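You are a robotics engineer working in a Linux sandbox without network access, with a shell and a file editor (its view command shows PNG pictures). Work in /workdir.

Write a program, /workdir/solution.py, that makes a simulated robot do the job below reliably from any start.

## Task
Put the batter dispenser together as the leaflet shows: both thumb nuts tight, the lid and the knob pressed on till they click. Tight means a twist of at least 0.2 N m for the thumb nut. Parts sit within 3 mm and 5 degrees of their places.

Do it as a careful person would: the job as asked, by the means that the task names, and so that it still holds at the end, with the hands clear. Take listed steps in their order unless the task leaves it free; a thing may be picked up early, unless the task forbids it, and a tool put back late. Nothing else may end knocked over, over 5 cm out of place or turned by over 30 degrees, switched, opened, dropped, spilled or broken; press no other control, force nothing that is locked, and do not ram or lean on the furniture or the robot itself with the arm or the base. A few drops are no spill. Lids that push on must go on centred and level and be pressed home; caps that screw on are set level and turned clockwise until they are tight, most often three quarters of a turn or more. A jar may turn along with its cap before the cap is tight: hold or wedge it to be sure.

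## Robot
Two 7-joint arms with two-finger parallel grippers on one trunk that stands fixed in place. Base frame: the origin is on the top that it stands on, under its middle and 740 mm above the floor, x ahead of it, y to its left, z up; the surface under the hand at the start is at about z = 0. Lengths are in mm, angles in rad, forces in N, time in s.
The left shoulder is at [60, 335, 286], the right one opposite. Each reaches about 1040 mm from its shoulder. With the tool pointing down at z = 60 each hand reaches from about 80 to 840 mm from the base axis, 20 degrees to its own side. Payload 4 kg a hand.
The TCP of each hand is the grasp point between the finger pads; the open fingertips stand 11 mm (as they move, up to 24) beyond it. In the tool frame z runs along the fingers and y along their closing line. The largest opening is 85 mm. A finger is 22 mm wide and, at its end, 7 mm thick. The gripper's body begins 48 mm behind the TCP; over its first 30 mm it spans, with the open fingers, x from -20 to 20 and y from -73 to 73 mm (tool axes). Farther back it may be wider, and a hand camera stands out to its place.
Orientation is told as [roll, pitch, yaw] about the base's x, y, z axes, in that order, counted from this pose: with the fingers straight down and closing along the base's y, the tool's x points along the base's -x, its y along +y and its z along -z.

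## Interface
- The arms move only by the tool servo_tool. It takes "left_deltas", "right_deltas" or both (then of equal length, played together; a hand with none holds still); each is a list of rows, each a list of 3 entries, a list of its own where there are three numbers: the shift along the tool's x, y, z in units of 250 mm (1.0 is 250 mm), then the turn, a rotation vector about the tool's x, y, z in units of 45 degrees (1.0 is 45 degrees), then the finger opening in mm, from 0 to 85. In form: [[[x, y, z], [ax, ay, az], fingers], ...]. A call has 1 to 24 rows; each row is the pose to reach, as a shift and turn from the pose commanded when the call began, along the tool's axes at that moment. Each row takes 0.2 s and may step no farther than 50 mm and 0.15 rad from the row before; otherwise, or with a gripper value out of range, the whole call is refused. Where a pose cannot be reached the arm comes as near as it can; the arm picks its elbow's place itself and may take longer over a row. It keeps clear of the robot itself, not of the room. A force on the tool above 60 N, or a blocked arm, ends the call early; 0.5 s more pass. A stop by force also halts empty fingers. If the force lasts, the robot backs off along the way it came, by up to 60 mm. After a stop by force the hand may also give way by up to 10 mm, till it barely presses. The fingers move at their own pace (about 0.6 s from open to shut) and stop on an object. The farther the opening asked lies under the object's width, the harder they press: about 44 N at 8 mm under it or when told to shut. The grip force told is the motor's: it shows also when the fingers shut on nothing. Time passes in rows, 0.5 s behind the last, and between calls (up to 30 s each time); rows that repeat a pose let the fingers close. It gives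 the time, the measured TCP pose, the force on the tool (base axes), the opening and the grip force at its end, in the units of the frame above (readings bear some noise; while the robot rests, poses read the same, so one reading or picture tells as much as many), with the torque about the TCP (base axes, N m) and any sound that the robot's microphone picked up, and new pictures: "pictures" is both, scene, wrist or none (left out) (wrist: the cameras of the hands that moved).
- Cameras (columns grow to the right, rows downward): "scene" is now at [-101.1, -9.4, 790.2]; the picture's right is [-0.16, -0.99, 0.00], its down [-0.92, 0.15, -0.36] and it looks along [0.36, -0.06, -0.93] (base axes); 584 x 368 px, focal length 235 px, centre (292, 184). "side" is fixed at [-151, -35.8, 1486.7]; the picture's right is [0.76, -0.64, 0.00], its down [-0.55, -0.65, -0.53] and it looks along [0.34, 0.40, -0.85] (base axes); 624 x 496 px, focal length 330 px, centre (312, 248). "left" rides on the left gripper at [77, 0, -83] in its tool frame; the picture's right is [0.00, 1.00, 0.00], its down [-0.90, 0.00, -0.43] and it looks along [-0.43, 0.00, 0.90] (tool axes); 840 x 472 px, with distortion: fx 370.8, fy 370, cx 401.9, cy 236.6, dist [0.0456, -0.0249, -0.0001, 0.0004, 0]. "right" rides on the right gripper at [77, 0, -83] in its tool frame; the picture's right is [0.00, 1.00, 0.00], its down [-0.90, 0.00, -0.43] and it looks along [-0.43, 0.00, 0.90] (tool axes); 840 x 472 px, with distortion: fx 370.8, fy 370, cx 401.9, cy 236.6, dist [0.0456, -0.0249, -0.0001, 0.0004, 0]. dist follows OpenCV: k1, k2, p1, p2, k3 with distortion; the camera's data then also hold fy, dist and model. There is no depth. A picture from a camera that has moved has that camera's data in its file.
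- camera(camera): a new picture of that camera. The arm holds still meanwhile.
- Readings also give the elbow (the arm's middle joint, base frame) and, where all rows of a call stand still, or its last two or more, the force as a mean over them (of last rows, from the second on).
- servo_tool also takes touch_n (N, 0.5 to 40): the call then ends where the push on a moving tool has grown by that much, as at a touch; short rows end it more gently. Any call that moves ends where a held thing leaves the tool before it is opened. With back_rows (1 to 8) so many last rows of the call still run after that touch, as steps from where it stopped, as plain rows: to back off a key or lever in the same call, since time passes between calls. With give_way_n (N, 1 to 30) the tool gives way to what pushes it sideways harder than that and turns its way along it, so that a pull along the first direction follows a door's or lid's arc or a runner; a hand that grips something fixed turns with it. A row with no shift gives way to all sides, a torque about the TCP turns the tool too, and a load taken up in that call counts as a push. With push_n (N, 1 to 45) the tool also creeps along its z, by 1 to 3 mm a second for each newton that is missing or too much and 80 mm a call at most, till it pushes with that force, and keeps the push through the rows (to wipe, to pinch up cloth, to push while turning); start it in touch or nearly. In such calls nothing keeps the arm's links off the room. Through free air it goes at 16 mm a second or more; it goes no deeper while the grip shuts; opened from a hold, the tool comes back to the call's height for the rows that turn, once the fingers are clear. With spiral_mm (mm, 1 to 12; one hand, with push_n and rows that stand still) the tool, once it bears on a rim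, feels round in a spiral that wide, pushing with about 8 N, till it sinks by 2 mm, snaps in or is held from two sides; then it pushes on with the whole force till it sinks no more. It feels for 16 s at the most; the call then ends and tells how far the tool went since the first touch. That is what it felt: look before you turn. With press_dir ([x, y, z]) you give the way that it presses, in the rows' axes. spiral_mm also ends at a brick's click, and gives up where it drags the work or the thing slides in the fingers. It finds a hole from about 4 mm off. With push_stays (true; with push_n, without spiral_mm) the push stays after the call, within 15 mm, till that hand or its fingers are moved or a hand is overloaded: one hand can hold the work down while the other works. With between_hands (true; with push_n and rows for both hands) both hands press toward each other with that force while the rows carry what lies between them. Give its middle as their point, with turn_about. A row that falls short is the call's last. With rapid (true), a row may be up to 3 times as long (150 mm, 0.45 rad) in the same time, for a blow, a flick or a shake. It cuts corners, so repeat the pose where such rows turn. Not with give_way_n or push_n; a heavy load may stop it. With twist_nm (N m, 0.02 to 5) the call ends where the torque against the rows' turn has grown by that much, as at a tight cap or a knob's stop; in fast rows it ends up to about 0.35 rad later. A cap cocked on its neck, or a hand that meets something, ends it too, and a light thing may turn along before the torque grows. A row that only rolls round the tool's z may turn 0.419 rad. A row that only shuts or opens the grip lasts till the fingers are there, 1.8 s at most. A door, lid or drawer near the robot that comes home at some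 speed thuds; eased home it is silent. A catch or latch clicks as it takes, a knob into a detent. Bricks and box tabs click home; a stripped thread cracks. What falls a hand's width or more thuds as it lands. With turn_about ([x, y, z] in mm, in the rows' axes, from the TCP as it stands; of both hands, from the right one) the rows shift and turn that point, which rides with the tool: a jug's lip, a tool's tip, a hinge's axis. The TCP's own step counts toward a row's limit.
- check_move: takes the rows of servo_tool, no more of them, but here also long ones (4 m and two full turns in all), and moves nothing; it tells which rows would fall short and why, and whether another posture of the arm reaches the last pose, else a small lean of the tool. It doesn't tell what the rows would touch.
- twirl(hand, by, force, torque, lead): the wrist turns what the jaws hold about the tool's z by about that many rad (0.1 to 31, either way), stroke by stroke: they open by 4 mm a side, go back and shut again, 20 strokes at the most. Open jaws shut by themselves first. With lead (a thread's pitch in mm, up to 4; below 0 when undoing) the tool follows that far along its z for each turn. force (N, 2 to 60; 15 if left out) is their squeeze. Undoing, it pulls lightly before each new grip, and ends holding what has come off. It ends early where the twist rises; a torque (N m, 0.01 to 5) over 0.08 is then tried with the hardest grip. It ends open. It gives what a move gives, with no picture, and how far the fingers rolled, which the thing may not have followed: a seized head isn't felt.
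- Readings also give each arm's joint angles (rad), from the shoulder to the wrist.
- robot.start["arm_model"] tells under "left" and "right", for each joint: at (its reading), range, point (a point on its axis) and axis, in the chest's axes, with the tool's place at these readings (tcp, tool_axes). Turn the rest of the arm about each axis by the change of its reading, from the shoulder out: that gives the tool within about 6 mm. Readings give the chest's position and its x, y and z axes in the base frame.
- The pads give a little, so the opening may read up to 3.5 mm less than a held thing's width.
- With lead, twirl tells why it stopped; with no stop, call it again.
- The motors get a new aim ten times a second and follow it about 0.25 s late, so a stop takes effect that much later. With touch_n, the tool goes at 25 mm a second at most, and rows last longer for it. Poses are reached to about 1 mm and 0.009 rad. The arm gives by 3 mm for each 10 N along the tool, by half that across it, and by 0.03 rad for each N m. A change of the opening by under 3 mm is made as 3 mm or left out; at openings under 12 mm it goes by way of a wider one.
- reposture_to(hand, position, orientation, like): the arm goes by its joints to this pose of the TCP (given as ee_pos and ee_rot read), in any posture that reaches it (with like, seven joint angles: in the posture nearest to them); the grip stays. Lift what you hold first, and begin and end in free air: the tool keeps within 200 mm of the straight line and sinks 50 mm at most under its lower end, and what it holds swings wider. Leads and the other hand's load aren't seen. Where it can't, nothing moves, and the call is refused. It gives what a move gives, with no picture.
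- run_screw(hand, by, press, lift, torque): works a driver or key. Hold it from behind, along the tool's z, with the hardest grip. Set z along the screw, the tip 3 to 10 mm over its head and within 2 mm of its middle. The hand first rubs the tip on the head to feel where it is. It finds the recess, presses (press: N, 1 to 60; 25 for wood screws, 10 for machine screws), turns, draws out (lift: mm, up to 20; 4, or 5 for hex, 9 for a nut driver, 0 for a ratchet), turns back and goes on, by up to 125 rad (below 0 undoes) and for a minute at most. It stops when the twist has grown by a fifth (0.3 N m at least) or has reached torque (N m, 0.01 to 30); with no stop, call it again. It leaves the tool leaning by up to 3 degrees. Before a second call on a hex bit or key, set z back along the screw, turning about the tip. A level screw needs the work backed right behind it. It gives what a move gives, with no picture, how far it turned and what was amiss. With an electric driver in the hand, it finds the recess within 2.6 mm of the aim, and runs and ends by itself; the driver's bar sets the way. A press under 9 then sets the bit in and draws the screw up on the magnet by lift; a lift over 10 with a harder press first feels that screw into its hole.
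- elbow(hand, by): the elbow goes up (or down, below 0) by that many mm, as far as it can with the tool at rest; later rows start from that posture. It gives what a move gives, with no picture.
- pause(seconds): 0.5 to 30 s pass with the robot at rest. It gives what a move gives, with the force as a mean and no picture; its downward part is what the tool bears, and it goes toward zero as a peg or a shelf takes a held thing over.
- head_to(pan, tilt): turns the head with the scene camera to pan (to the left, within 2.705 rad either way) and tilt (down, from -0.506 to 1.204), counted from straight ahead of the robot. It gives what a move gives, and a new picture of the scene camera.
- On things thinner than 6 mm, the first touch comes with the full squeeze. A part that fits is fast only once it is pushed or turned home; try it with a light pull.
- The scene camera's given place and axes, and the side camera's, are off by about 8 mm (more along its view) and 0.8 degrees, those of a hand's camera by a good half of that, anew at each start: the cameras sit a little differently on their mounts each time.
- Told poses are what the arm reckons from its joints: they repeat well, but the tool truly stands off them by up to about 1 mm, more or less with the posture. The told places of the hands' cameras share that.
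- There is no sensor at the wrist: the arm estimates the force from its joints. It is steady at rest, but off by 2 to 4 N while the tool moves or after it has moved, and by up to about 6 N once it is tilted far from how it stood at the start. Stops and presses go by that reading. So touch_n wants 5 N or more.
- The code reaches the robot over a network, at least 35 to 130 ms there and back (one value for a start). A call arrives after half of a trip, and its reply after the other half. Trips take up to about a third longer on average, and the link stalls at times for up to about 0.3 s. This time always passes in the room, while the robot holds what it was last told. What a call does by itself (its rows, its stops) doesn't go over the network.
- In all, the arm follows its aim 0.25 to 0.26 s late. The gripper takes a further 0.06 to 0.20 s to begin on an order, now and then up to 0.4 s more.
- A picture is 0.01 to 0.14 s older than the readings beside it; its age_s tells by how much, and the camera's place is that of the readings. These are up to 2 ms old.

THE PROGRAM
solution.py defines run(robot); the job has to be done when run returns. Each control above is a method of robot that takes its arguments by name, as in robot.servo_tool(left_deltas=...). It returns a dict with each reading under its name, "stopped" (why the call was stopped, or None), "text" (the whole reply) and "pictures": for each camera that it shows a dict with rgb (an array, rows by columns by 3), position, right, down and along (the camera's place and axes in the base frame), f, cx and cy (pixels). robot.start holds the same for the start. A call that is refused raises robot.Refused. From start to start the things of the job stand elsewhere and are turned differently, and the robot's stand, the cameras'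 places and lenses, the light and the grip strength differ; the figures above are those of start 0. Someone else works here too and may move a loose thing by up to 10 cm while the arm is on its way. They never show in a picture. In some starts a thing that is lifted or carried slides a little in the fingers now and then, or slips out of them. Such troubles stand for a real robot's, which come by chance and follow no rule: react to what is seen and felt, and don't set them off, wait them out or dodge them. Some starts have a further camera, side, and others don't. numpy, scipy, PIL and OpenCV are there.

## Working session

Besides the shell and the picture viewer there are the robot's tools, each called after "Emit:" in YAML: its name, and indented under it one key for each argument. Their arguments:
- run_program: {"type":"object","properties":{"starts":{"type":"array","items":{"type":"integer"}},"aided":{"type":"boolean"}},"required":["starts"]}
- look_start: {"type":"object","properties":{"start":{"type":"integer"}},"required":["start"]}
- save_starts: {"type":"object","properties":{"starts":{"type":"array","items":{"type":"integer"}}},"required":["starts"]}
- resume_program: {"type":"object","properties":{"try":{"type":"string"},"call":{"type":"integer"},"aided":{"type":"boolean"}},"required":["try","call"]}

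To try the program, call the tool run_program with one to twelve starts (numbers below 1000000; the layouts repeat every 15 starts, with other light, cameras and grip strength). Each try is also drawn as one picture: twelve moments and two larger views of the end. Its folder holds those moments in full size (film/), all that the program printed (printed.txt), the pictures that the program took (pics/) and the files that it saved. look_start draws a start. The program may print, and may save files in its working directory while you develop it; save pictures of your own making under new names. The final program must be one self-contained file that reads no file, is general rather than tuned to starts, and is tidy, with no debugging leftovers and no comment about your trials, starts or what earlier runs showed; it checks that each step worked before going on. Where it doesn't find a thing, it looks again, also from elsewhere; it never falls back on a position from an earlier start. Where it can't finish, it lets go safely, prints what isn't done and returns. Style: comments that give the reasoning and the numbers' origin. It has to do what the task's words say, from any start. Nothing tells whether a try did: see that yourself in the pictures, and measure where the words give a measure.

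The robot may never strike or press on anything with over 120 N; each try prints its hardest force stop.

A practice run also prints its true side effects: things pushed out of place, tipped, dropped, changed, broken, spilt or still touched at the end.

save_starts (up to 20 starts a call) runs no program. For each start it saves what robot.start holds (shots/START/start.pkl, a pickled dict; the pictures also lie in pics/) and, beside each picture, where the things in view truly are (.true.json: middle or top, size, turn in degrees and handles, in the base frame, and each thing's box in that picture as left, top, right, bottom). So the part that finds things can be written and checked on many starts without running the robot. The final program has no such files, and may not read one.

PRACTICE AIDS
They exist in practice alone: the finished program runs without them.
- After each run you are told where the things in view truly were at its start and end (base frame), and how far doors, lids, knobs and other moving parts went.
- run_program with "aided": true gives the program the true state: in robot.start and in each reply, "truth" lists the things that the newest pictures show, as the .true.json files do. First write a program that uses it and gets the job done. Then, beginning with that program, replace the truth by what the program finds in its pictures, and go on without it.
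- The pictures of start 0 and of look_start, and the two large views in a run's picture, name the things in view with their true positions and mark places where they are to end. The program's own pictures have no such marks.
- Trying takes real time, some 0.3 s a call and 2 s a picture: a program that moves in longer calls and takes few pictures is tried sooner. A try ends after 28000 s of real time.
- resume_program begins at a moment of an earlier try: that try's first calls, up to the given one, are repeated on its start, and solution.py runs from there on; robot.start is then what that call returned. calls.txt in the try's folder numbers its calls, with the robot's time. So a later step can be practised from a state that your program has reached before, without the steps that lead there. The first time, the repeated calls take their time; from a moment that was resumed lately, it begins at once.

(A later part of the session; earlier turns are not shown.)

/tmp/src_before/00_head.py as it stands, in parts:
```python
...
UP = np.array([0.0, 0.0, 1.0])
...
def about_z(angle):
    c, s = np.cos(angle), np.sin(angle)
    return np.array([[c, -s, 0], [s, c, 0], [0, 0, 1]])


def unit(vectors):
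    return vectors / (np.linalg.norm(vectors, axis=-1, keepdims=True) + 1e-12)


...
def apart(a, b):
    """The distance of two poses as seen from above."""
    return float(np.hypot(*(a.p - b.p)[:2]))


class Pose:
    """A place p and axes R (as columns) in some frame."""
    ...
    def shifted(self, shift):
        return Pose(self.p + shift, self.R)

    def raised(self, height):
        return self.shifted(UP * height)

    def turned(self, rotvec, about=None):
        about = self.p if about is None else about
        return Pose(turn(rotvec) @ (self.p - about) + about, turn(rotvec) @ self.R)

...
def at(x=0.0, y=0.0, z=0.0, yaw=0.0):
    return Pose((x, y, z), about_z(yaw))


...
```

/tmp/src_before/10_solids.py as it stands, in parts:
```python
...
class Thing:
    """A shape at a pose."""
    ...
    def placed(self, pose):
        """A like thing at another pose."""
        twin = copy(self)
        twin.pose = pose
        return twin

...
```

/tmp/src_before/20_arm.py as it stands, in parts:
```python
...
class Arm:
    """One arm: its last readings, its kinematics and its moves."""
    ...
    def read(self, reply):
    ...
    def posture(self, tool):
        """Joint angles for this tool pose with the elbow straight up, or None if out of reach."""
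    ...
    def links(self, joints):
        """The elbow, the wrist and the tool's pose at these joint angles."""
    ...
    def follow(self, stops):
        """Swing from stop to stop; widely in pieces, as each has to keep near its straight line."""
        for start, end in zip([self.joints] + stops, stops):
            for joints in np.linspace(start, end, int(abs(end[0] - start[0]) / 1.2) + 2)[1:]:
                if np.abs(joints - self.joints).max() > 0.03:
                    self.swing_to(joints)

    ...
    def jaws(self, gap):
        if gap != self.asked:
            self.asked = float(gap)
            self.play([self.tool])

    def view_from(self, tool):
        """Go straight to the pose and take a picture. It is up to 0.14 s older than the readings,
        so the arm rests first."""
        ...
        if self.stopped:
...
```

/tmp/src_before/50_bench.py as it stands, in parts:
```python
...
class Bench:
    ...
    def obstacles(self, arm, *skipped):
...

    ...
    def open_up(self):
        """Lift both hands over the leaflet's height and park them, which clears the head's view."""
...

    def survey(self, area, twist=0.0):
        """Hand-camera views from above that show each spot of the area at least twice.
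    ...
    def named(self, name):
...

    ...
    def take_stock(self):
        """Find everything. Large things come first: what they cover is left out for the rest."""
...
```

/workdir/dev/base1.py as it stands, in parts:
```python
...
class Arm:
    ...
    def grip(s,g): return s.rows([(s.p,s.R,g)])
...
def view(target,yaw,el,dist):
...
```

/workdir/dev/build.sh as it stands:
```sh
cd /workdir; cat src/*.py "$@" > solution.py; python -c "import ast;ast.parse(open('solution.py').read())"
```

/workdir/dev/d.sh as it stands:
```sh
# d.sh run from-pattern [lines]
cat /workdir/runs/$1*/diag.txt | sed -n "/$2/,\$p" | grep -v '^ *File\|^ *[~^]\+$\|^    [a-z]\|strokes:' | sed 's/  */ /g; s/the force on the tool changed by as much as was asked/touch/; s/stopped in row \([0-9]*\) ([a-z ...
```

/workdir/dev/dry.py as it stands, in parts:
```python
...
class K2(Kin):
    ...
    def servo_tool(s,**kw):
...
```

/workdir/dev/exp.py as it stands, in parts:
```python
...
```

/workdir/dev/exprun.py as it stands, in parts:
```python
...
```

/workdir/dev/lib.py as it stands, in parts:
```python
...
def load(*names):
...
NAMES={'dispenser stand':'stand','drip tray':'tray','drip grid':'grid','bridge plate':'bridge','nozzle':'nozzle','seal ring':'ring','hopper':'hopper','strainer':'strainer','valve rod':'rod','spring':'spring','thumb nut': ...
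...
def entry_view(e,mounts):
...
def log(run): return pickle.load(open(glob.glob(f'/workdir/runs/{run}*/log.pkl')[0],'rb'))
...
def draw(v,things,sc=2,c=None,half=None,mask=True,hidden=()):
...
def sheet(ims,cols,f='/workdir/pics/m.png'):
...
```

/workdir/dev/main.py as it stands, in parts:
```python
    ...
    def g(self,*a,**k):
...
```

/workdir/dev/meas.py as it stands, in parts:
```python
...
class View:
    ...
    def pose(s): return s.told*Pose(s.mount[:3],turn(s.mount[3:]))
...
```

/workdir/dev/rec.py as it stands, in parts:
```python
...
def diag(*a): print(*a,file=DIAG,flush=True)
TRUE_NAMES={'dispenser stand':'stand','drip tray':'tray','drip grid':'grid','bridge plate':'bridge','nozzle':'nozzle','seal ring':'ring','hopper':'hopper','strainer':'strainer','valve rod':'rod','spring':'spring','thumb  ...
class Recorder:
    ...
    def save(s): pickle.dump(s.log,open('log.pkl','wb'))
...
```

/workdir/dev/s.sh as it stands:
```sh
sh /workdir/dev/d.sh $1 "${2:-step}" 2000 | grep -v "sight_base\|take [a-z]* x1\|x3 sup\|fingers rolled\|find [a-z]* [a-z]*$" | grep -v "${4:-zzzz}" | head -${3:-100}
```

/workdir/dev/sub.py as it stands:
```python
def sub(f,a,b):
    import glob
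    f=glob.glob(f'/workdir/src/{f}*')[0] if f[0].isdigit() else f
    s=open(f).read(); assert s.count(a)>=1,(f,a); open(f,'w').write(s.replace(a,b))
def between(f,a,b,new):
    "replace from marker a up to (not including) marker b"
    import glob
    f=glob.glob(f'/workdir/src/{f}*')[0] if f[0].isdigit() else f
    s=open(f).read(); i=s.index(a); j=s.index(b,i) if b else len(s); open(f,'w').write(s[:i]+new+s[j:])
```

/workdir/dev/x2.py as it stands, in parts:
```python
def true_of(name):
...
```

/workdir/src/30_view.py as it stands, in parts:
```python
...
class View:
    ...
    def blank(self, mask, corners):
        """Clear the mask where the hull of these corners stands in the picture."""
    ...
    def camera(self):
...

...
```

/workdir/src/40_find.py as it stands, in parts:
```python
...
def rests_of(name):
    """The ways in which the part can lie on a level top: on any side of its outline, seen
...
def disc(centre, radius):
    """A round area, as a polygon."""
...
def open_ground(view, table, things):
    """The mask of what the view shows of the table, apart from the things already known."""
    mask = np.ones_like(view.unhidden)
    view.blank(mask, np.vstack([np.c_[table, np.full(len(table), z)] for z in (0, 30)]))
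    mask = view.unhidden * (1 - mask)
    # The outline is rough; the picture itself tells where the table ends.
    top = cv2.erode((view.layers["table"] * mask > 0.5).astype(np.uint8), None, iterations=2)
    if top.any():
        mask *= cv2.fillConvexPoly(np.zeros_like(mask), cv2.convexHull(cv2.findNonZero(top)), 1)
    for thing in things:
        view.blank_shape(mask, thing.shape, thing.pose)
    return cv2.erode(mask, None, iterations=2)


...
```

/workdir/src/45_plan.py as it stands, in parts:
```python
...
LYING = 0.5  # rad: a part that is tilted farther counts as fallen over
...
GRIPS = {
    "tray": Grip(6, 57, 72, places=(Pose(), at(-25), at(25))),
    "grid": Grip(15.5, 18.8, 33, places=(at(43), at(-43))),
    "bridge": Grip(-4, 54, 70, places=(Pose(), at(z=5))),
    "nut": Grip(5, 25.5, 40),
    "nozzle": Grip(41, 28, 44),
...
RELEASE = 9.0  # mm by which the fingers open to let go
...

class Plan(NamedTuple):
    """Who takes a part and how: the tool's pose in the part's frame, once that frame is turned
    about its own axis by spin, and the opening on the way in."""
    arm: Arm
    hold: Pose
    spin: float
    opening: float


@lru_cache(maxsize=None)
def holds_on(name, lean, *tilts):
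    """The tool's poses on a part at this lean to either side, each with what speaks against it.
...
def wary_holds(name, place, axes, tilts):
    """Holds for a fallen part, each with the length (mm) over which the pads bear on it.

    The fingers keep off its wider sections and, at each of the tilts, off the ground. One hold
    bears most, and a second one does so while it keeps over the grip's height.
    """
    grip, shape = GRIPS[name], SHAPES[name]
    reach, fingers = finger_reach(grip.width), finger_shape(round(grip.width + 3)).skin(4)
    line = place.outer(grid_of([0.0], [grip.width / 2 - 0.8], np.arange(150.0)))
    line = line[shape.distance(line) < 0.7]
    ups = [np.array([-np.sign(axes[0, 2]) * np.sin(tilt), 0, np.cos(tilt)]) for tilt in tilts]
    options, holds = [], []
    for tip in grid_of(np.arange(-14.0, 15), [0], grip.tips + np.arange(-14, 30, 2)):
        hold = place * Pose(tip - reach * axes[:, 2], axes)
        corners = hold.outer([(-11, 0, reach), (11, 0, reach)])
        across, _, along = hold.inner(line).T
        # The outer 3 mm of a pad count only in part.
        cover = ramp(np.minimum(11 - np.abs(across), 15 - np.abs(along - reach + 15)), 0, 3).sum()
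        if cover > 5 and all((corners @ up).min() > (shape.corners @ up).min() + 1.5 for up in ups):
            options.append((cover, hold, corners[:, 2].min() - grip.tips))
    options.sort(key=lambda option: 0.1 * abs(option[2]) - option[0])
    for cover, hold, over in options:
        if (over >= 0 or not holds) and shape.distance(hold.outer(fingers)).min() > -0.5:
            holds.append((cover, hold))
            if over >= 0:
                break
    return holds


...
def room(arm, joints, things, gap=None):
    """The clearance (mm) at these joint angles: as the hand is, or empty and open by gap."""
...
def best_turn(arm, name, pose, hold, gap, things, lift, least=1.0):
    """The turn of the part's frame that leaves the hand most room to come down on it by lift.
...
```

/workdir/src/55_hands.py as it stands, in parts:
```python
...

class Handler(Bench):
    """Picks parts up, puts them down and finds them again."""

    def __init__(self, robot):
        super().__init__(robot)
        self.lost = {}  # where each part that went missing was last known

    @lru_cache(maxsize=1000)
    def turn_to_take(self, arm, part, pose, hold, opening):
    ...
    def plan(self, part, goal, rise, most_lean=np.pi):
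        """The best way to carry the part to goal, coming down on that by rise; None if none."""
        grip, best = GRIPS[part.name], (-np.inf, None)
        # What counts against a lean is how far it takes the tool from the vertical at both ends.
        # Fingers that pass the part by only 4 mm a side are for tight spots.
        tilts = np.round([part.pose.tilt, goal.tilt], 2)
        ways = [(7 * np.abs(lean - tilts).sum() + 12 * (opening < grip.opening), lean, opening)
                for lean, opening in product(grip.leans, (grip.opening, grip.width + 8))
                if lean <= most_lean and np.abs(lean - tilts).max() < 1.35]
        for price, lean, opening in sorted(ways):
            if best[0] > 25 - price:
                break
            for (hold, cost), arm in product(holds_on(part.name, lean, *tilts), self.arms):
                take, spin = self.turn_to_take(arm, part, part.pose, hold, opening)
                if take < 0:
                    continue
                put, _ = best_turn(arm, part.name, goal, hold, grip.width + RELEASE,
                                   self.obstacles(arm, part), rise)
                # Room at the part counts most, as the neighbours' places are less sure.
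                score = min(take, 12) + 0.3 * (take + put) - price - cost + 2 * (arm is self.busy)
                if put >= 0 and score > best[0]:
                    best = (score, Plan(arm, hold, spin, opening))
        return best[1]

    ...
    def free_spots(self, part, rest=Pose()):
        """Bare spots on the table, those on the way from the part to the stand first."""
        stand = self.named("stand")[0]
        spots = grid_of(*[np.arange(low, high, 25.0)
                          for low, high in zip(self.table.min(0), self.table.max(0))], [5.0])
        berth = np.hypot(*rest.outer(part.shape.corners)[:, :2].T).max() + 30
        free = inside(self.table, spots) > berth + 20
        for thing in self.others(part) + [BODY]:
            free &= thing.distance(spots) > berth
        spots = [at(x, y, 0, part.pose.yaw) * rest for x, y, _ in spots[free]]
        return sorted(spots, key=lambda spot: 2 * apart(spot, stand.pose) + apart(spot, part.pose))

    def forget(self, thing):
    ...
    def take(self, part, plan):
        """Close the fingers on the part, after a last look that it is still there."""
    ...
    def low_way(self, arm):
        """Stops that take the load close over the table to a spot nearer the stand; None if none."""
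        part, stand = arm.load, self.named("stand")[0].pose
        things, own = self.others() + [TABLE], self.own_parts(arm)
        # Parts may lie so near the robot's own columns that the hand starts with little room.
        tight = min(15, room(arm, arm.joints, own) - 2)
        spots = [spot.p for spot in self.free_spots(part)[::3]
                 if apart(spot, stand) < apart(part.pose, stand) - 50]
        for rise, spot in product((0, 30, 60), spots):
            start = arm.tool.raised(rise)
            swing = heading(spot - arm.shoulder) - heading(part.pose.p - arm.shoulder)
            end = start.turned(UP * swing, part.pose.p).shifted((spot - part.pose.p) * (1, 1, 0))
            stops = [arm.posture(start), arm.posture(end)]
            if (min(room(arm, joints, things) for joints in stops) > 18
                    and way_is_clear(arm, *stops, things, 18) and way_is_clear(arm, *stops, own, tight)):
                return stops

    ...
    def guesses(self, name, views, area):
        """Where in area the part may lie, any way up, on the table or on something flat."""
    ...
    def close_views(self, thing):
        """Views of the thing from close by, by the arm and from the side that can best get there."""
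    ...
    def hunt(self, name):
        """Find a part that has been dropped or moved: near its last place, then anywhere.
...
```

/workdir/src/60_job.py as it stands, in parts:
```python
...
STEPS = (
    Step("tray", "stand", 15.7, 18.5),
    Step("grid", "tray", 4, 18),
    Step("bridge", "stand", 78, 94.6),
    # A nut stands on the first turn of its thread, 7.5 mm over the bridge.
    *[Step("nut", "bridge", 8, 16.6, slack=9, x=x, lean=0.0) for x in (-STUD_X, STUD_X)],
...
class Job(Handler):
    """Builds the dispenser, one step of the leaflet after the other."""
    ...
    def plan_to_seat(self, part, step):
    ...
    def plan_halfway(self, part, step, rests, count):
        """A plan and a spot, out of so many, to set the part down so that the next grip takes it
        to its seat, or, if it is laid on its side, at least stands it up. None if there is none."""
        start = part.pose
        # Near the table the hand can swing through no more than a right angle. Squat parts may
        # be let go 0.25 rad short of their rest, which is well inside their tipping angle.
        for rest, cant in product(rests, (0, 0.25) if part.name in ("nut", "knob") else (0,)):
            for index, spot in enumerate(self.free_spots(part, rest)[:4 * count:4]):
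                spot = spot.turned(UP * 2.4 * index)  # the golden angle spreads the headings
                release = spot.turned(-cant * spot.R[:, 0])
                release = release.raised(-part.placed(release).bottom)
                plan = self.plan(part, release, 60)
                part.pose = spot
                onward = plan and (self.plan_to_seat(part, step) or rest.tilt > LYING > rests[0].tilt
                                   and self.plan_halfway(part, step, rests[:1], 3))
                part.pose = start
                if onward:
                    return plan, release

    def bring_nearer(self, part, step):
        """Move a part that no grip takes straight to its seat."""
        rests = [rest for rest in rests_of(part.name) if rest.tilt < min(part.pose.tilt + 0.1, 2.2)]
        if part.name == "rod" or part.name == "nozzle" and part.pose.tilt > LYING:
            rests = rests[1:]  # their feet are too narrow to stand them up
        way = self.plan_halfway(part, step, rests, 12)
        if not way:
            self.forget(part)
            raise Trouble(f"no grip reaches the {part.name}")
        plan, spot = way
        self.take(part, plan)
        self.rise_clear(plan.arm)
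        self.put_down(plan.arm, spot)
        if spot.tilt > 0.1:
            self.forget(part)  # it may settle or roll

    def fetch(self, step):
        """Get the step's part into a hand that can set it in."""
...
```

View /workdir/pics/m.png

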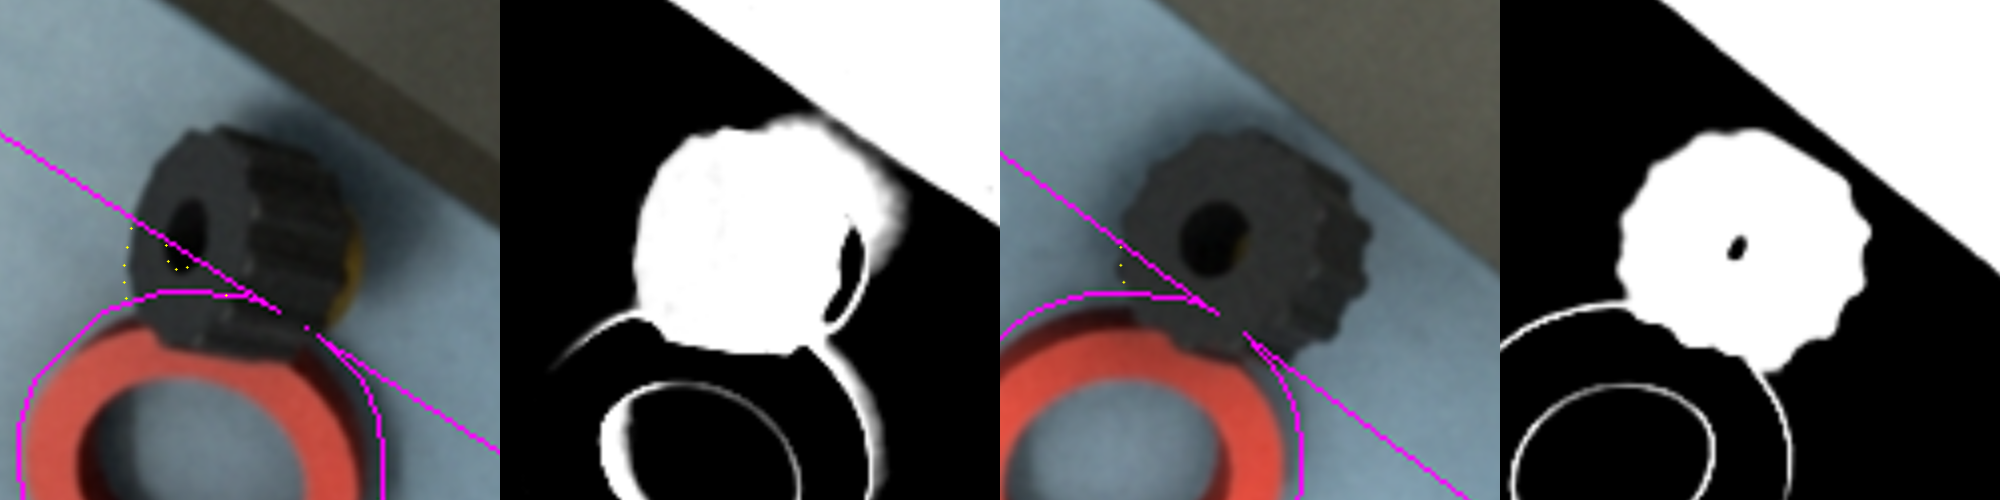

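```bash
cd /workdir && cat > /tmp/e.py <<'EOF'
exec(open('/workdir/dev/sub.py').read())
sub('40','''    mask = np.ones_like(view.unhidden)
    view.blank(mask, np.vstack([np.c_[table, np.full(len(table), z)] for z in (0, 30)]))
    mask = view.unhidden * (1 - mask)
    # The outline is rough; the picture itself tells where the table ends.
''','''    # The outline may fall short by 30 mm; the picture itself tells where the table ends.
    mask, wider = np.ones_like(view.unhidden), table + 60 * unit(table - table.mean(0))
    view.blank(mask, np.vstack([np.c_[wider, np.full(len(wider), z)] for z in (0, 30)]))
    mask = view.unhidden * (1 - mask)
''')
sub('45','grip.tips + np.arange(-14, 30, 2)','grip.tips + np.arange(-14, 30)')
sub('45','np.arange(-14.0, 15), [0]','np.arange(-14.0, 15, 1.5), [0]')
between('55','class Handler(Bench):','class Handler(Bench):','')
sub('55','''        """Bare spots on the table, those on the way from the part to the stand first."""
        stand = self.named("stand")[0]
''','''        """Bare spots on the table where the part might rest, the nearest first."""
''')
sub('55','''        return sorted(spots, key=lambda spot: 2 * apart(spot, stand.pose) + apart(spot, part.pose))''','''        return sorted(spots, key=lambda spot: apart(spot, part.pose))''')
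sub('55','''        spots = [spot.p for spot in self.free_spots(part)[::3]
                 if apart(spot, stand) < apart(part.pose, stand) - 50]
        for rise, spot in product((0, 30, 60), spots):
            start = arm.tool.raised(rise)
''','''        spots = sorted(self.free_spots(part),
                       key=lambda spot: 2 * apart(spot, stand) + apart(spot, part.pose))
        spots = [spot.p for spot in spots[::3] if apart(spot, stand) < apart(part.pose, stand) - 50]
        for rise, spot in product((0, 30, 60), spots):
            start = arm.tool.raised(rise)
''')
between('45','class Plan(NamedTuple):','@lru_cache(maxsize=None)\ndef holds_on','''class Plan(NamedTuple):
    """Who takes a part and how: the tool's pose in the part's frame, once that frame is turned
    about its own axis by spin, and the opening on the way in."""
    arm: Arm
    hold: Pose
    spin: float
    opening: float
    sweep: float  # rad by which the joints turn in all between taking and putting


''')
between('55','                put, _ = best_turn(arm, part.name, goal','        return best[1]','''                put, facing = best_turn(arm, part.name, goal, hold, grip.width + RELEASE,
                                        self.obstacles(arm, part), rise)
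                # Room at the part counts most, as the neighbours' places are less sure.
                score = min(take, 12) + 0.3 * (take + put) - price - cost + 2 * (arm is self.busy)
                if put >= 0 and score > best[0]:
                    sweep = np.abs(arm.posture(part.pose * at(yaw=spin) * hold)
                                   - arm.posture(goal * at(yaw=facing) * hold)).sum()
                    best = (score, Plan(arm, hold, spin, opening, sweep))
''')
between('60','            for index, spot in enumerate(self.free_spots(part, rest)[:4','    def bring_nearer(','''            ways = []
            for index, spot in enumerate(self.free_spots(part, rest)[:3 * count:3]):
                spot = spot.turned(UP * 2.4 * index)  # the golden angle spreads the headings
                release = spot.turned(-cant * spot.R[:, 0])
                release = release.raised(-part.placed(release).bottom)
                if plan := self.plan(part, release, 60):
                    ways.append((plan, release, spot))
            for plan, release, part.pose in sorted(ways, key=lambda way: way[0].sweep):
                onward = (self.plan_to_seat(part, step) or rest.tilt > LYING > rests[0].tilt
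                          and self.plan_halfway(part, step, rests[:1], 3))
                part.pose = start
                if onward:
                    return plan, release

''')
sub('60','''            for plan, release, part.pose in sorted(ways, key=lambda way: way[0].sweep):
''','''            for plan, release, spot in sorted(ways, key=lambda way: way[0].sweep):
                part.pose = spot
''')
EOF
python /tmp/e.py
cat > dev/x3.py <<'EOF'
def peek(arm,name,label):
    arm.read(REC.camera(camera=arm.side)) if 0 else arm.view_from(arm.tool)
    t=true_of(name,arm.tool.p); m=arm.load.middle if arm.load else arm.tool.p
    print(label,REC.n,'gap',arm.gap,'sq',arm.squeeze,'err',t and np.round(m-t[0],1),'tilt true',t and t[2],'model',arm.load and round(np.degrees(arm.load.pose.tilt)))
_rise=Job.rise_clear
def rise_clear(self,arm):
    if arm.load: peek(arm,arm.load.name,'taken')
    _rise(self,arm)
    if arm.load: peek(arm,arm.load.name,'risen')
Job.rise_clear=rise_clear
_sw=Arm.swing_to
def swing_to(self,j):
    d=j-self.joints; _sw(self,j)
    if self.load: peek(self,self.load.name,'swing %s z %.0f'%(np.round(d,1),self.load.bottom))
Arm.swing_to=swing_to
def experiment(job):
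    job.hunt('nut'); job.fetch(STEPS[4]); print('fetched',job.busy.load.pose.tilt)
EOF
python dev/exp.py 039_start104 289 dev/x3.py
```

```text
(no output)
```

Emit:
resume_program:
  try: "039_start104"
  call: 289
  aided: true

```text
start 104: the program ran to its end; ended at 906 s after 67 calls; force stops 0; side effects: none; picture: runs/041_start104/film.png
truly, at the start (base frame, mm): dispenser stand middle [389.0, 177.0, 48.0], turned 45.0 degrees; drip tray middle [576.0, 188.0, 9.0], turned 64.0 degrees; drip grid middle [676.0, 365.0, 14.0], turned 47.0 degrees; bridge plate middle [551.0, 398.0, 18.0], turned 38.0 degrees; nozzle middle [69.0, -101.0, 30.0], turned -20.0 degrees; seal ring middle [732.0, 235.0, 4.0], turned -111.0 degrees; hopper middle [165.0, 101.0, 50.0], turned -63.0 degrees; strainer middle [152.0, -173.0, 14.0], turned 157.0 degrees; valve rod middle [299.0, -16.0, 72.0], turned 51.0 degrees; thumb nut middle [297.0, 73.0, 9.0], turned 32.0 degrees; thumb nut middle [576.0, 65.0, 9.0], turned -55.0 degrees; hopper lid middle [446.0, 5.0, 17.0], turned -27.0 degrees; lift knob middle [795.0, 361.0, 14.0], turned 159.0 degrees; leaflet middle [389.0, 502.0, 133.0], turned 42.0 degrees; drying block middle [271.0, -51.0, 15.0], turned 51.0 degrees; wooden rest middle [551.0, 398.0, 7.0], turned 38.0 degrees
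truly, at the end (base frame, mm): dispenser stand middle [389.0, 177.0, 48.0], turned 45.0 degrees; drip tray middle [390.0, 177.0, 25.0], turned 45.0 degrees; drip grid middle [389.0, 178.0, 34.0], turned 45.0 degrees; bridge plate middle [389.0, 177.0, 82.0], turned 45.0 degrees; nozzle middle [69.0, -101.0, 30.0], turned -20.0 degrees; seal ring middle [732.0, 235.0, 4.0], turned -111.0 degrees; hopper middle [165.0, 101.0, 50.0], turned -63.0 degrees; strainer middle [152.0, -173.0, 14.0], turned 157.0 degrees; valve rod middle [299.0, -16.0, 72.0], turned 51.0 degrees; thumb nut middle [447.0, 235.0, 95.0], turned 129.0 degrees; thumb nut middle [607.0, 240.0, 12.0], turned -30.0 degrees; hopper lid middle [446.0, 5.0, 17.0], turned -27.0 degrees; lift knob middle [795.0, 361.0, 14.0], turned 159.0 degrees; wooden rest middle [552.0, 397.0, 7.0], turned 37.0 degrees; drying block middle [271.0, -51.0, 15.0], turned 51.0 degrees; leaflet middle [389.0, 502.0, 133.0], turned 42.0 degrees
taken 335 gap 26.0 sq 26.7 err [-0.3 -1.4  0.6] tilt true 180 model 180
risen 337 gap 26.0 sq 26.1 err [-0.6 -1.2  0.9] tilt true 180 model 180
swing [ 0. -0.  0. -0. -0.  0.  0.] z 57 339 gap 26.0 sq 26.8 err [-0.6 -1.1  0.5] tilt true 180 model 180
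swing [-0.9  0.   0.   0.  -1.   0.1  1.6] z 85 341 gap 26.0 sq 27.1 err [0.2 0.4 1.9] tilt true 104 model 104
swing [ 0.   0.   0.1  0.  -0.1 -0.   0. ] z 61 343 gap 26.0 sq 27.1 err [0.1 0.3 1.8] tilt true 104 model 104
FAILED Trouble('no grip reaches the nut')
real 98
```

```bash
cd /workdir && sh dev/s.sh 041 "find nut 0.6" 40; python - <<'EOF'
exec(open('/workdir/dev/lib.py').read())
L=log('041')
for e in L:
    if e['n']>340: print(e['n'],e['cam'],np.round(e['read'][e['cam']+'_ee_pos']),[(t['centre'],t['tilt']) for t in e['truth'] if t['name']=='thumb nut' and t['centre'][2]<90])
EOF
```

```text
 [318] find nut 0.65 [557 35 9] t180 | 0.65 [557 35 9] t180 | 
 [318] find nut 0.40 [349 121 28] t89 | 0.40 [351 119 28] t89 | stand
 [318] find nut 0.13 [383 381 12] t0 | 0.00 [311 464 12] t0 | leaflet
 [318] find nut 0.35 [249 -70 42] t53 | 0.35 [254 -72 42] t53 | block
 [323] find nut 0.52 [556 36 9] t180 | 0.51 [556 36 9] t180 | 
 [327] confirm nut x2 sup 0.53/0.53 moved [0.1 -0.3 0.8] [0 0 0] at [555.8 35.8 18.8] tilt 180.0 err [-1.2 -1.2 0.8] truetilt 180
 [334] took nut left lean 149 gap 26.0
 [344] check_load nut x1 sup 0.64/0.65 moved [0 0.3 -1.3] [0 0.1 0 ] at [604.4 246.8 74.6] tilt 104.2 err [-0.3 0.5 0.4] truetilt 104
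 [352] find nut 0.57 [604 240 12] t89 | 0.56 [606 240 12] t89 | 
 [352] find nut 0.29 [447 214 28] t89 | 0.29 [445 218 28] t53 | stand
 [354] find nut 0.40 [606 237 12] t53 | 0.36 [605 236 12] t89 | 
 [356] find nut 0.47 [446 231 28] t53 | 0.35 [442 219 28] t89 | stand
Traceback (most recent call last):
<run_path>.Trouble: no grip reaches the nut

341 left [609. 254. 112.] []
343 left [609. 253.  87.] [([600.0, 239.0, 72.0], 104)]
344 left [609. 253.  87.] [([600.0, 239.0, 72.0], 104)]
351 left [597. 276. 379.] [([607.0, 240.0, 12.0], 90)]
352 left [558. 120. 379.] [([607.0, 240.0, 12.0], 90)]
353 left [580. 198.  94.] [([607.0, 240.0, 12.0], 90)]
354 left [597. 286.  95.] [([607.0, 240.0, 12.0], 90)]
355 left [479. 252. 179.] [([607.0, 240.0, 12.0], 90)]
356 left [454. 165. 180.] [([607.0, 240.0, 12.0], 90)]
```

```bash
cd /workdir && cat > /tmp/t10.py <<'EOF'
exec(open('/workdir/dev/lib.py').read())
def case(run,ns,name):
    L=log(run); E=[e for e in L if e['n'] in ns]; st=E[-1]['state']; M={k:np.array(m) for k,m in st['mounts'].items()}
    V=[entry_view(e,M) for e in E]; O=[Thing(n,Pose(p,R)) for n,p,R,l in st['things']]
    t=[t for e in E for t in e['truth'] if NAMES.get(t['name'])==name and t['centre'][2]<70]
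    h=Handler.__new__(Handler); h.things=O; h.table=np.array(st['table']); h.arms=[]
    return h,V,t[-1] if t else None
if __name__=='__main__' and len(sys.argv)>1:
  ims=[]
  for run,ns,c in(('041',(353,354),None),('041',(355,356),(446,231,28)),('040',(367,368),None),('041',(322,323),None)):
    h,V,t=case(run,ns,'nut'); c=np.array(c or t['centre'],float); F=h.guesses('nut',V,disc(c,25))
    print(t,[(round(s,2),round(np.degrees(x.pose.tilt))) for s,x in F[:5]])
    for v in V: ims.append(draw(v,[F[0][1]],4,c,200,hidden=h.things))
  sheet(ims,4)
EOF
python /tmp/t10.py 1
```

```text
{'name': 'thumb nut', 'centre': [607.0, 240.0, 12.0], 'size': [26.0, 26.0, 18.0], 'yaw': -30.0, 'tilt': 90, 'foot_top_z': [-5.0, 29.0]} [(np.float64(0.44), 54), (np.float64(0.41), 54), (np.float64(0.41), 90), (np.float64(0.35), 0), (np.float64(0.34), 180)]
{'name': 'thumb nut', 'centre': [607.0, 240.0, 12.0], 'size': [26.0, 26.0, 18.0], 'yaw': -30.0, 'tilt': 90, 'foot_top_z': [-5.0, 29.0]} [(np.float64(0.44), 54), (np.float64(0.38), 0), (np.float64(0.32), 54), (np.float64(0.31), 54), (np.float64(0.29), 180)]
{'name': 'thumb nut', 'centre': [761.0, 217.0, 12.0], 'size': [26.0, 26.0, 18.0], 'yaw': -27.0, 'tilt': 50, 'foot_top_z': [-7.0, 31.0]} [(np.float64(0.35), 0), (np.float64(0.35), 54), (np.float64(0.31), 54), (np.float64(0.3), 90), (np.float64(0.28), 90)]
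{'name': 'thumb nut', 'centre': [557.0, 37.0, 9.0], 'size': [26.0, 26.0, 18.0], 'yaw': 2.0, 'tilt': 180, 'foot_top_z': [0.0, 18.0]} [(np.float64(0.52), 180), (np.float64(0.52), 180), (np.float64(0.45), 0), (np.float64(0.4), 54), (np.float64(0.36), 54)]
```

View /workdir/pics/m.png

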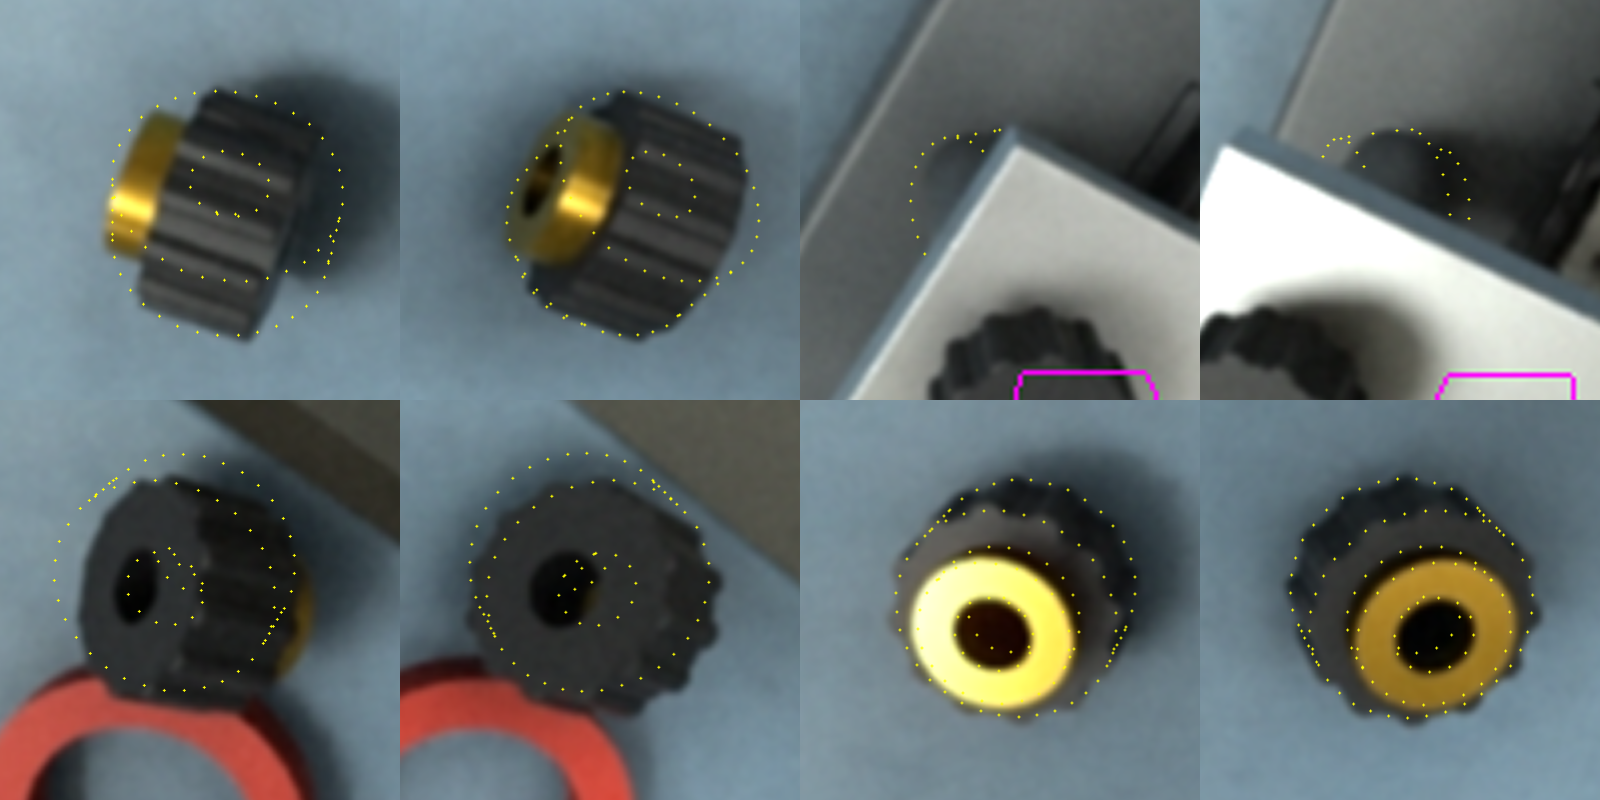

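```bash
cd /workdir && cat > dev/x4.py <<'EOF'
def run(robot):
    global REC,T0
    REC=Recorder(robot); T0=time.time(); np.set_printoptions(suppress=True,precision=2,linewidth=200)
    job=REC.job=Job(REC); job.open_up(); job.take_stock(); job.tuned=list(job.arms); rng=np.random.default_rng(int(job.named('stand')[0].pose.p[0])); out=[]
    for part in [t for n in('knob','spring','rod','nut','nozzle','hopper','ring','strainer') for t in job.named(n)]:
        try:
            name=part.name; plan=job.plan(part,part.pose,60,0.6); arm=plan.arm; job.take(part,plan); job.rise_clear(arm)
            stops=job.low_way(arm); way=unit(((arm.links(stops[1])[2].p if stops else job.named('stand')[0].pose.p)-arm.tool.p)*(1,1,0))
            if stops: arm.follow(stops[:1])
            step=rng.choice([4,15,30]); end=arm.tool
            for k in range(20):
                e=arm.tool.shifted(about_z(rng.uniform(-1,1)*k/5)@way*step*4)
                if all(room(arm,arm.posture(arm.tool.shifted((e.p-arm.tool.p)*s)),job.obstacles(arm))>10 for s in(.3,.6,1)): end=e; break
            start=part.middle; low=part.bottom; arm.load=None; g=GRIPS[name]
            rows=[[((arm.tool.R.T@(end.p-arm.tool.p))*k/4/250).tolist(),[0,0,0],g.ask if k<2 else g.width+8] for k in(1,2,3,4,4)]
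            arm.read(REC.servo_tool(**{arm.side+'_deltas':rows})); arm.asked=g.width+8; arm.jaws(max(30,round(g.width+12))); job.forget(part); job.rise_clear(arm)
            n0=REC.n; seen=[]; REC.tag='sv'; V=job.survey(disc(start,150))
            seen=[t for e in REC.log if e['n']>n0 for t in e['truth'] if TRUE_NAMES.get(t['name'])==name]
            known=[t.middle for t in job.named(name)]; seen=[t for t in seen if all(np.linalg.norm(k-t['centre'])>8 for k in known)]
            if not seen: print(name,'from',round(low),'step',step,'GONE'); continue
            t=seen[-1]; c=np.array(t['centre']); n1=REC.n
            rest=min(rests_of(name),key=lambda r:abs(np.degrees(r.tilt)-t['tilt'])); ghost=Thing(name,rest); ghost.pose=rest.shifted(c-ghost.middle)
            job.close_views(ghost); out.append((name,n0,n1,REC.n,t,start))
            print(name,'from',round(low),'step',step,'moved',round(np.hypot(*(c-start)[:2])),'z',c[2],'tilt',t['tilt'])
            F=job.guesses(name,[View_of(e) for e in []] or V,disc(c,15)); job.things.append(F[0][1] if F else ghost)
        except Exception as e:
            diag(traceback.format_exc()); print(part.name,'FAILED',repr(e))
            if job.busy.load: job.busy.load=None; job.busy.jaws(60); job.rise_clear(job.busy)
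    pickle.dump(out,open('drops.pkl','wb')); REC.save()
EOF
sh dev/build.sh dev/rec.py dev/main.py dev/x4.py
```

```text
(no output)
```

Emit:
run_program:
  starts: [2,7,8,11,13]
  aided: true

```text
start 2: the program ran to its end; ended at 548 s after 262 calls; force stops 0; side effects: none; picture: runs/042_start2/film.png
truly, at the start (base frame, mm): dispenser stand middle [410.0, 121.0, 48.0], turned 36.0 degrees; drip tray middle [614.0, 239.0, 9.0], turned -178.0 degrees; drip grid middle [595.0, 69.0, 14.0], turned 61.0 degrees; bridge plate middle [556.0, 372.0, 18.0], turned 40.0 degrees; nozzle middle [249.0, -277.0, 30.0], turned -38.0 degrees; seal ring middle [689.0, 342.0, 4.0], turned -145.0 degrees; hopper middle [245.0, -17.0, 50.0], turned -132.0 degrees; strainer middle [174.0, -320.0, 14.0], turned -133.0 degrees; valve rod middle [313.0, -93.0, 72.0], turned 70.0 degrees; spring middle [394.0, -183.0, 16.0], turned 50.0 degrees; thumb nut middle [732.0, 289.0, 9.0], turned 109.0 degrees; thumb nut middle [407.0, -51.0, 9.0], turned 177.0 degrees; hopper lid middle [108.0, -58.0, 17.0], turned -56.0 degrees; lift knob middle [828.0, 329.0, 14.0], turned -178.0 degrees; leaflet middle [384.0, 500.0, 133.0], turned 36.0 degrees; wooden rest middle [556.0, 372.0, 7.0], turned 40.0 degrees
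truly, at the end (base frame, mm): dispenser stand middle [410.0, 121.0, 48.0], turned 36.0 degrees; drip tray middle [614.0, 239.0, 9.0], turned -178.0 degrees; drip grid middle [595.0, 69.0, 14.0], turned 61.0 degrees; bridge plate middle [556.0, 372.0, 18.0], turned 40.0 degrees; nozzle middle [249.0, -277.0, 30.0], turned -38.0 degrees; seal ring middle [662.0, 318.0, 4.0], turned -142.0 degrees; hopper middle [215.0, 11.0, 41.0], turned -128.0 degrees; strainer middle [186.0, -265.0, 14.0], turned -133.0 degrees; thumb nut middle [702.0, 239.0, 9.0], turned 110.0 degrees; hopper lid middle [108.0, -58.0, 17.0], turned -56.0 degrees; lift knob middle [893.0, 307.0, 14.0], turned -176.0 degrees; drying block middle [298.0, -136.0, 15.0], turned 70.0 degrees
knob FAILED Trouble('the knob has just been moved')
spring from 32 step 15 moved 10 z 7.0 tilt 90
rod from 75 step 15 moved 107 z 8.0 tilt 87
nut from 36 step 30 moved 59 z 9.0 tilt 0
nut from 33 step 15 moved 101 z 12.0 tilt 50
nozzle FAILED Trouble('the nozzle lies otherwise than planned for')
hopper from 62 step 30 moved 41 z 41.0 tilt 64
ring from 31 step 30 moved 36 z 4.0 tilt 0
strainer from 62 step 30 moved 57 z 14.0 tilt 0

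start 7: the program ran to its end; ended at 649 s after 326 calls; force stops 0; side effects: none; picture: runs/042_start7/film.png
truly, at the start (base frame, mm): dispenser stand middle [459.0, 143.0, 48.0], turned 119.0 degrees; drip tray middle [559.0, 257.0, 9.0], turned -48.0 degrees; drip grid middle [723.0, 418.0, 14.0], turned -140.0 degrees; bridge plate middle [545.0, 460.0, 18.0], turned 44.0 degrees; nozzle middle [243.0, -132.0, 30.0], turned 143.0 degrees; seal ring middle [659.0, 165.0, 4.0], turned 45.0 degrees; hopper middle [236.0, 52.0, 50.0], turned 79.0 degrees; strainer middle [158.0, -250.0, 14.0], turned 171.0 degrees; valve rod middle [414.0, -36.0, 72.0], turned 30.0 degrees; spring middle [169.0, -93.0, 16.0], turned 88.0 degrees; thumb nut middle [329.0, 252.0, 9.0], turned 38.0 degrees; thumb nut middle [716.0, 239.0, 9.0], turned -81.0 degrees; hopper lid middle [143.0, 161.0, 17.0], turned 164.0 degrees; lift knob middle [850.0, 358.0, 14.0], turned -5.0 degrees; leaflet middle [349.0, 525.0, 133.0], turned 39.0 degrees; drying block middle [375.0, -59.0, 15.0], turned 30.0 degrees
truly, at the end (base frame, mm): dispenser stand middle [459.0, 143.0, 48.0], turned 119.0 degrees; drip tray middle [559.0, 257.0, 9.0], turned -48.0 degrees; drip grid middle [723.0, 418.0, 14.0], turned -140.0 degrees; bridge plate middle [545.0, 460.0, 18.0], turned 44.0 degrees; nozzle middle [254.0, -113.0, 30.0], turned 150.0 degrees; seal ring middle [621.0, 148.0, 4.0], turned 40.0 degrees; hopper middle [196.0, 70.0, 41.0], turned 78.0 degrees; strainer middle [162.0, -220.0, 14.0], turned 176.0 degrees; valve rod middle [384.0, 45.0, 7.0], turned 170.0 degrees; spring middle [202.0, -68.0, 16.0], turned 89.0 degrees; thumb nut middle [331.0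, 228.0, 9.0], turned 34.0 degrees; thumb nut middle [727.0, 246.0, 12.0], turned -89.0 degrees; hopper lid middle [135.0, 174.0, 17.0], turned 159.0 degrees; lift knob middle [827.0, 349.0, 14.0], turned -11.0 degrees; drying block middle [375.0, -59.0, 15.0], turned 30.0 degrees
knob from 32 step 15 moved 25 z 14.0 tilt 0
spring from 33 step 30 moved 42 z 16.0 tilt 0
rod from 75 step 30 moved 159 z 8.0 tilt 87
nut from 65 step 4 moved 13 z 12.0 tilt 90
nut from 36 step 15 moved 24 z 9.0 tilt 0
nozzle from 62 step 15 moved 21 z 30.0 tilt 0
hopper from 62 step 15 moved 44 z 41.0 tilt 64
ring from 63 step 30 moved 41 z 4.0 tilt 0
strainer from 33 step 15 moved 30 z 14.0 tilt 0

start 8: the program ran to its end; ended at 563 s after 264 calls; force stops 0; side effects: none; picture: runs/042_start8/film.png
truly, at the start (base frame, mm): dispenser stand middle [386.0, 203.0, 48.0], turned 55.0 degrees; drip tray middle [588.0, 269.0, 9.0], turned -29.0 degrees; drip grid middle [717.0, 467.0, 14.0], turned -131.0 degrees; bridge plate middle [519.0, 496.0, 18.0], turned 70.0 degrees; nozzle middle [93.0, 215.0, 30.0], turned -87.0 degrees; seal ring middle [524.0, 157.0, 4.0], turned -12.0 degrees; hopper middle [206.0, 298.0, 50.0], turned -45.0 degrees; strainer middle [85.0, -98.0, 14.0], turned 89.0 degrees; valve rod middle [334.0, -35.0, 72.0], turned 43.0 degrees; spring middle [228.0, 92.0, 16.0], turned 148.0 degrees; thumb nut middle [562.0, 374.0, 9.0], turned -62.0 degrees; thumb nut middle [304.0, 53.0, 9.0], turned 55.0 degrees; hopper lid middle [158.0, 33.0, 17.0], turned 143.0 degrees; lift knob middle [736.0, 329.0, 14.0], turned 180.0 degrees; leaflet middle [335.0, 591.0, 133.0], turned 50.0 degrees; drying block middle [302.0, -65.0, 15.0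], turned 43.0 degrees
truly, at the end (base frame, mm): dispenser stand middle [386.0, 203.0, 48.0], turned 55.0 degrees; drip tray middle [588.0, 269.0, 9.0], turned -29.0 degrees; drip grid middle [717.0, 467.0, 14.0], turned -131.0 degrees; bridge plate middle [519.0, 496.0, 18.0], turned 70.0 degrees; nozzle middle [141.0, 213.0, 22.0], turned -77.0 degrees; seal ring middle [517.0, 154.0, 4.0], turned -14.0 degrees; hopper middle [298.0, 354.0, 40.0], turned -107.0 degrees; strainer middle [104.0, -77.0, 14.0], turned 89.0 degrees; valve rod middle [356.0, 51.0, 27.0], turned -173.0 degrees; spring middle [231.0, 98.0, 16.0], turned 145.0 degrees; thumb nut middle [648.0, 353.0, 9.0], turned -61.0 degrees; thumb nut middle [258.0, 11.0, 12.0], turned -19.0 degrees; hopper lid middle [158.0, 33.0, 17.0], turned 143.0 degrees; lift knob middle [711.0, 330.0, 14.0], turned 180.0 degrees; drying block middle [302.0, -65.0, 15.0], turned 43.0 degrees
knob from 32 step 15 moved 25 z 14.0 tilt 0
spring from 62 step 4 moved 7 z 16.0 tilt 0
rod from 75 step 4 moved 88 z 27.0 tilt 96
nut from 33 step 30 moved 61 z 12.0 tilt 90
nut FAILED Trouble('the nut has just been moved')
nozzle from 32 step 15 moved 49 z 22.0 tilt 55
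hopper from 32 step 30 moved 108 z 40.0 tilt 65
ring from 32 step 4 moved 8 z 4.0 tilt 0
strainer from 32 step 15 moved 29 z 14.0 tilt 0

start 11: the program did not end by itself; ended at 206 s after 90 calls; force stops 0; side effects: none; picture: runs/042_start11/film.png
truly, at the start (base frame, mm): dispenser stand middle [389.0, 177.0, 48.0], turned 45.0 degrees; drip tray middle [549.0, 304.0, 9.0], turned 55.0 degrees; drip grid middle [701.0, 405.0, 14.0], turned -11.0 degrees; bridge plate middle [528.0, 430.0, 18.0], turned 57.0 degrees; nozzle middle [486.0, 89.0, 30.0], turned 86.0 degrees; seal ring middle [758.0, 322.0, 4.0], turned 43.0 degrees; hopper middle [163.0, 76.0, 50.0], turned -148.0 degrees; strainer middle [43.0, -125.0, 14.0], turned -51.0 degrees; valve rod middle [256.0, 17.0, 72.0], turned 80.0 degrees; spring middle [110.0, -215.0, 16.0], turned 121.0 degrees; thumb nut middle [427.0, 343.0, 9.0], turned 48.0 degrees; thumb nut middle [627.0, 267.0, 9.0], turned 153.0 degrees; hopper lid middle [219.0, 290.0, 17.0], turned 159.0 degrees; lift knob middle [669.0, 179.0, 14.0], turned 6.0 degrees; drying block middle [248.0, -27.0, 15.0], turned 80.0 degrees; leaflet middle [403.0, 552.0, 133.0], turned 49.0 degrees
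truly, at the end (base frame, mm): dispenser stand middle [389.0, 177.0, 48.0], turned 45.0 degrees; drip tray middle [549.0, 304.0, 9.0], turned 55.0 degrees; drip grid middle [701.0, 405.0, 14.0], turned -11.0 degrees; bridge plate middle [528.0, 430.0, 18.0], turned 57.0 degrees; nozzle middle [486.0, 89.0, 30.0], turned 86.0 degrees; seal ring middle [758.0, 322.0, 4.0], turned 43.0 degrees; hopper middle [163.0, 76.0, 50.0], turned -148.0 degrees; strainer middle [43.0, -125.0, 14.0], turned -51.0 degrees; valve rod middle [256.0, 17.0, 72.0], turned 80.0 degrees; spring middle [110.0, -215.0, 16.0], turned 121.0 degrees; thumb nut middle [427.0, 343.0, 9.0], turned 48.0 degrees; thumb nut middle [627.0, 267.0, 9.0], turned 153.0 degrees; hopper lid middle [219.0, 290.0, 17.0], turned 159.0 degrees; lift knob middle [663.0, 180.0, 14.0], turned 3.0 degrees; wooden rest middle [528.0, 430.0, 7.0], turned 57.0 degrees; drying block middle [248.0, -27.0, 15.0], turned 80.0 degrees

start 13: the program ran to its end; ended at 620 s after 303 calls; force stops 0; side effects: none; picture: runs/042_start13/film.png
truly, at the start (base frame, mm): dispenser stand middle [408.0, 198.0, 48.0], turned 130.0 degrees; drip tray middle [567.0, 260.0, 9.0], turned 46.0 degrees; drip grid middle [709.0, 383.0, 14.0], turned -141.0 degrees; bridge plate middle [521.0, 396.0, 18.0], turned 56.0 degrees; nozzle middle [401.0, 31.0, 30.0], turned 155.0 degrees; seal ring middle [675.0, 264.0, 4.0], turned 148.0 degrees; hopper middle [168.0, 213.0, 50.0], turned 48.0 degrees; strainer middle [193.0, -133.0, 14.0], turned 120.0 degrees; valve rod middle [365.0, -50.0, 72.0], turned 18.0 degrees; spring middle [295.0, 81.0, 16.0], turned 11.0 degrees; thumb nut middle [614.0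, 188.0, 9.0], turned 93.0 degrees; thumb nut middle [623.0, 66.0, 9.0], turned 87.0 degrees; hopper lid middle [137.0, 28.0, 17.0], turned 54.0 degrees; lift knob middle [840.0, 372.0, 14.0], turned -14.0 degrees; drying block middle [323.0, -64.0, 15.0], turned 18.0 degrees; leaflet middle [317.0, 467.0, 133.0], turned 38.0 degrees
truly, at the end (base frame, mm): dispenser stand middle [408.0, 198.0, 48.0], turned 130.0 degrees; drip tray middle [565.0, 263.0, 9.0], turned 44.0 degrees; drip grid middle [709.0, 383.0, 14.0], turned -141.0 degrees; bridge plate middle [521.0, 396.0, 18.0], turned 56.0 degrees; nozzle middle [400.0, 56.0, 30.0], turned 149.0 degrees; seal ring middle [651.0, 217.0, 4.0], turned 148.0 degrees; hopper middle [266.0, 174.0, 43.0], turned 70.0 degrees; strainer middle [196.0, -126.0, 14.0], turned 125.0 degrees; valve rod middle [360.0, 68.0, 8.0], turned 3.0 degrees; spring middle [298.0, 83.0, 16.0], turned 6.0 degrees; hopper lid middle [137.0, 28.0, 17.0], turned 54.0 degrees; lift knob middle [788.0, 403.0, 14.0], turned 117.0 degrees; drying block middle [323.0, -64.0, 15.0], turned 18.0 degrees
knob from 32 step 4 moved 61 z 14.0 tilt 180
spring from 32 step 4 moved 4 z 16.0 tilt 0
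rod from 77 step 30 moved 119 z 8.0 tilt 87
nut from 35 step 30 moved 58 z 9.0 tilt 0
nut from 35 step 30 moved 52 z 9.0 tilt 0
nozzle from 32 step 15 moved 26 z 30.0 tilt 0
hopper from 32 step 15 moved 104 z 43.0 tilt 89
ring from 31 step 30 moved 51 z 4.0 tilt 0
strainer from 32 step 4 moved 8 z 14.0 tilt 0
```

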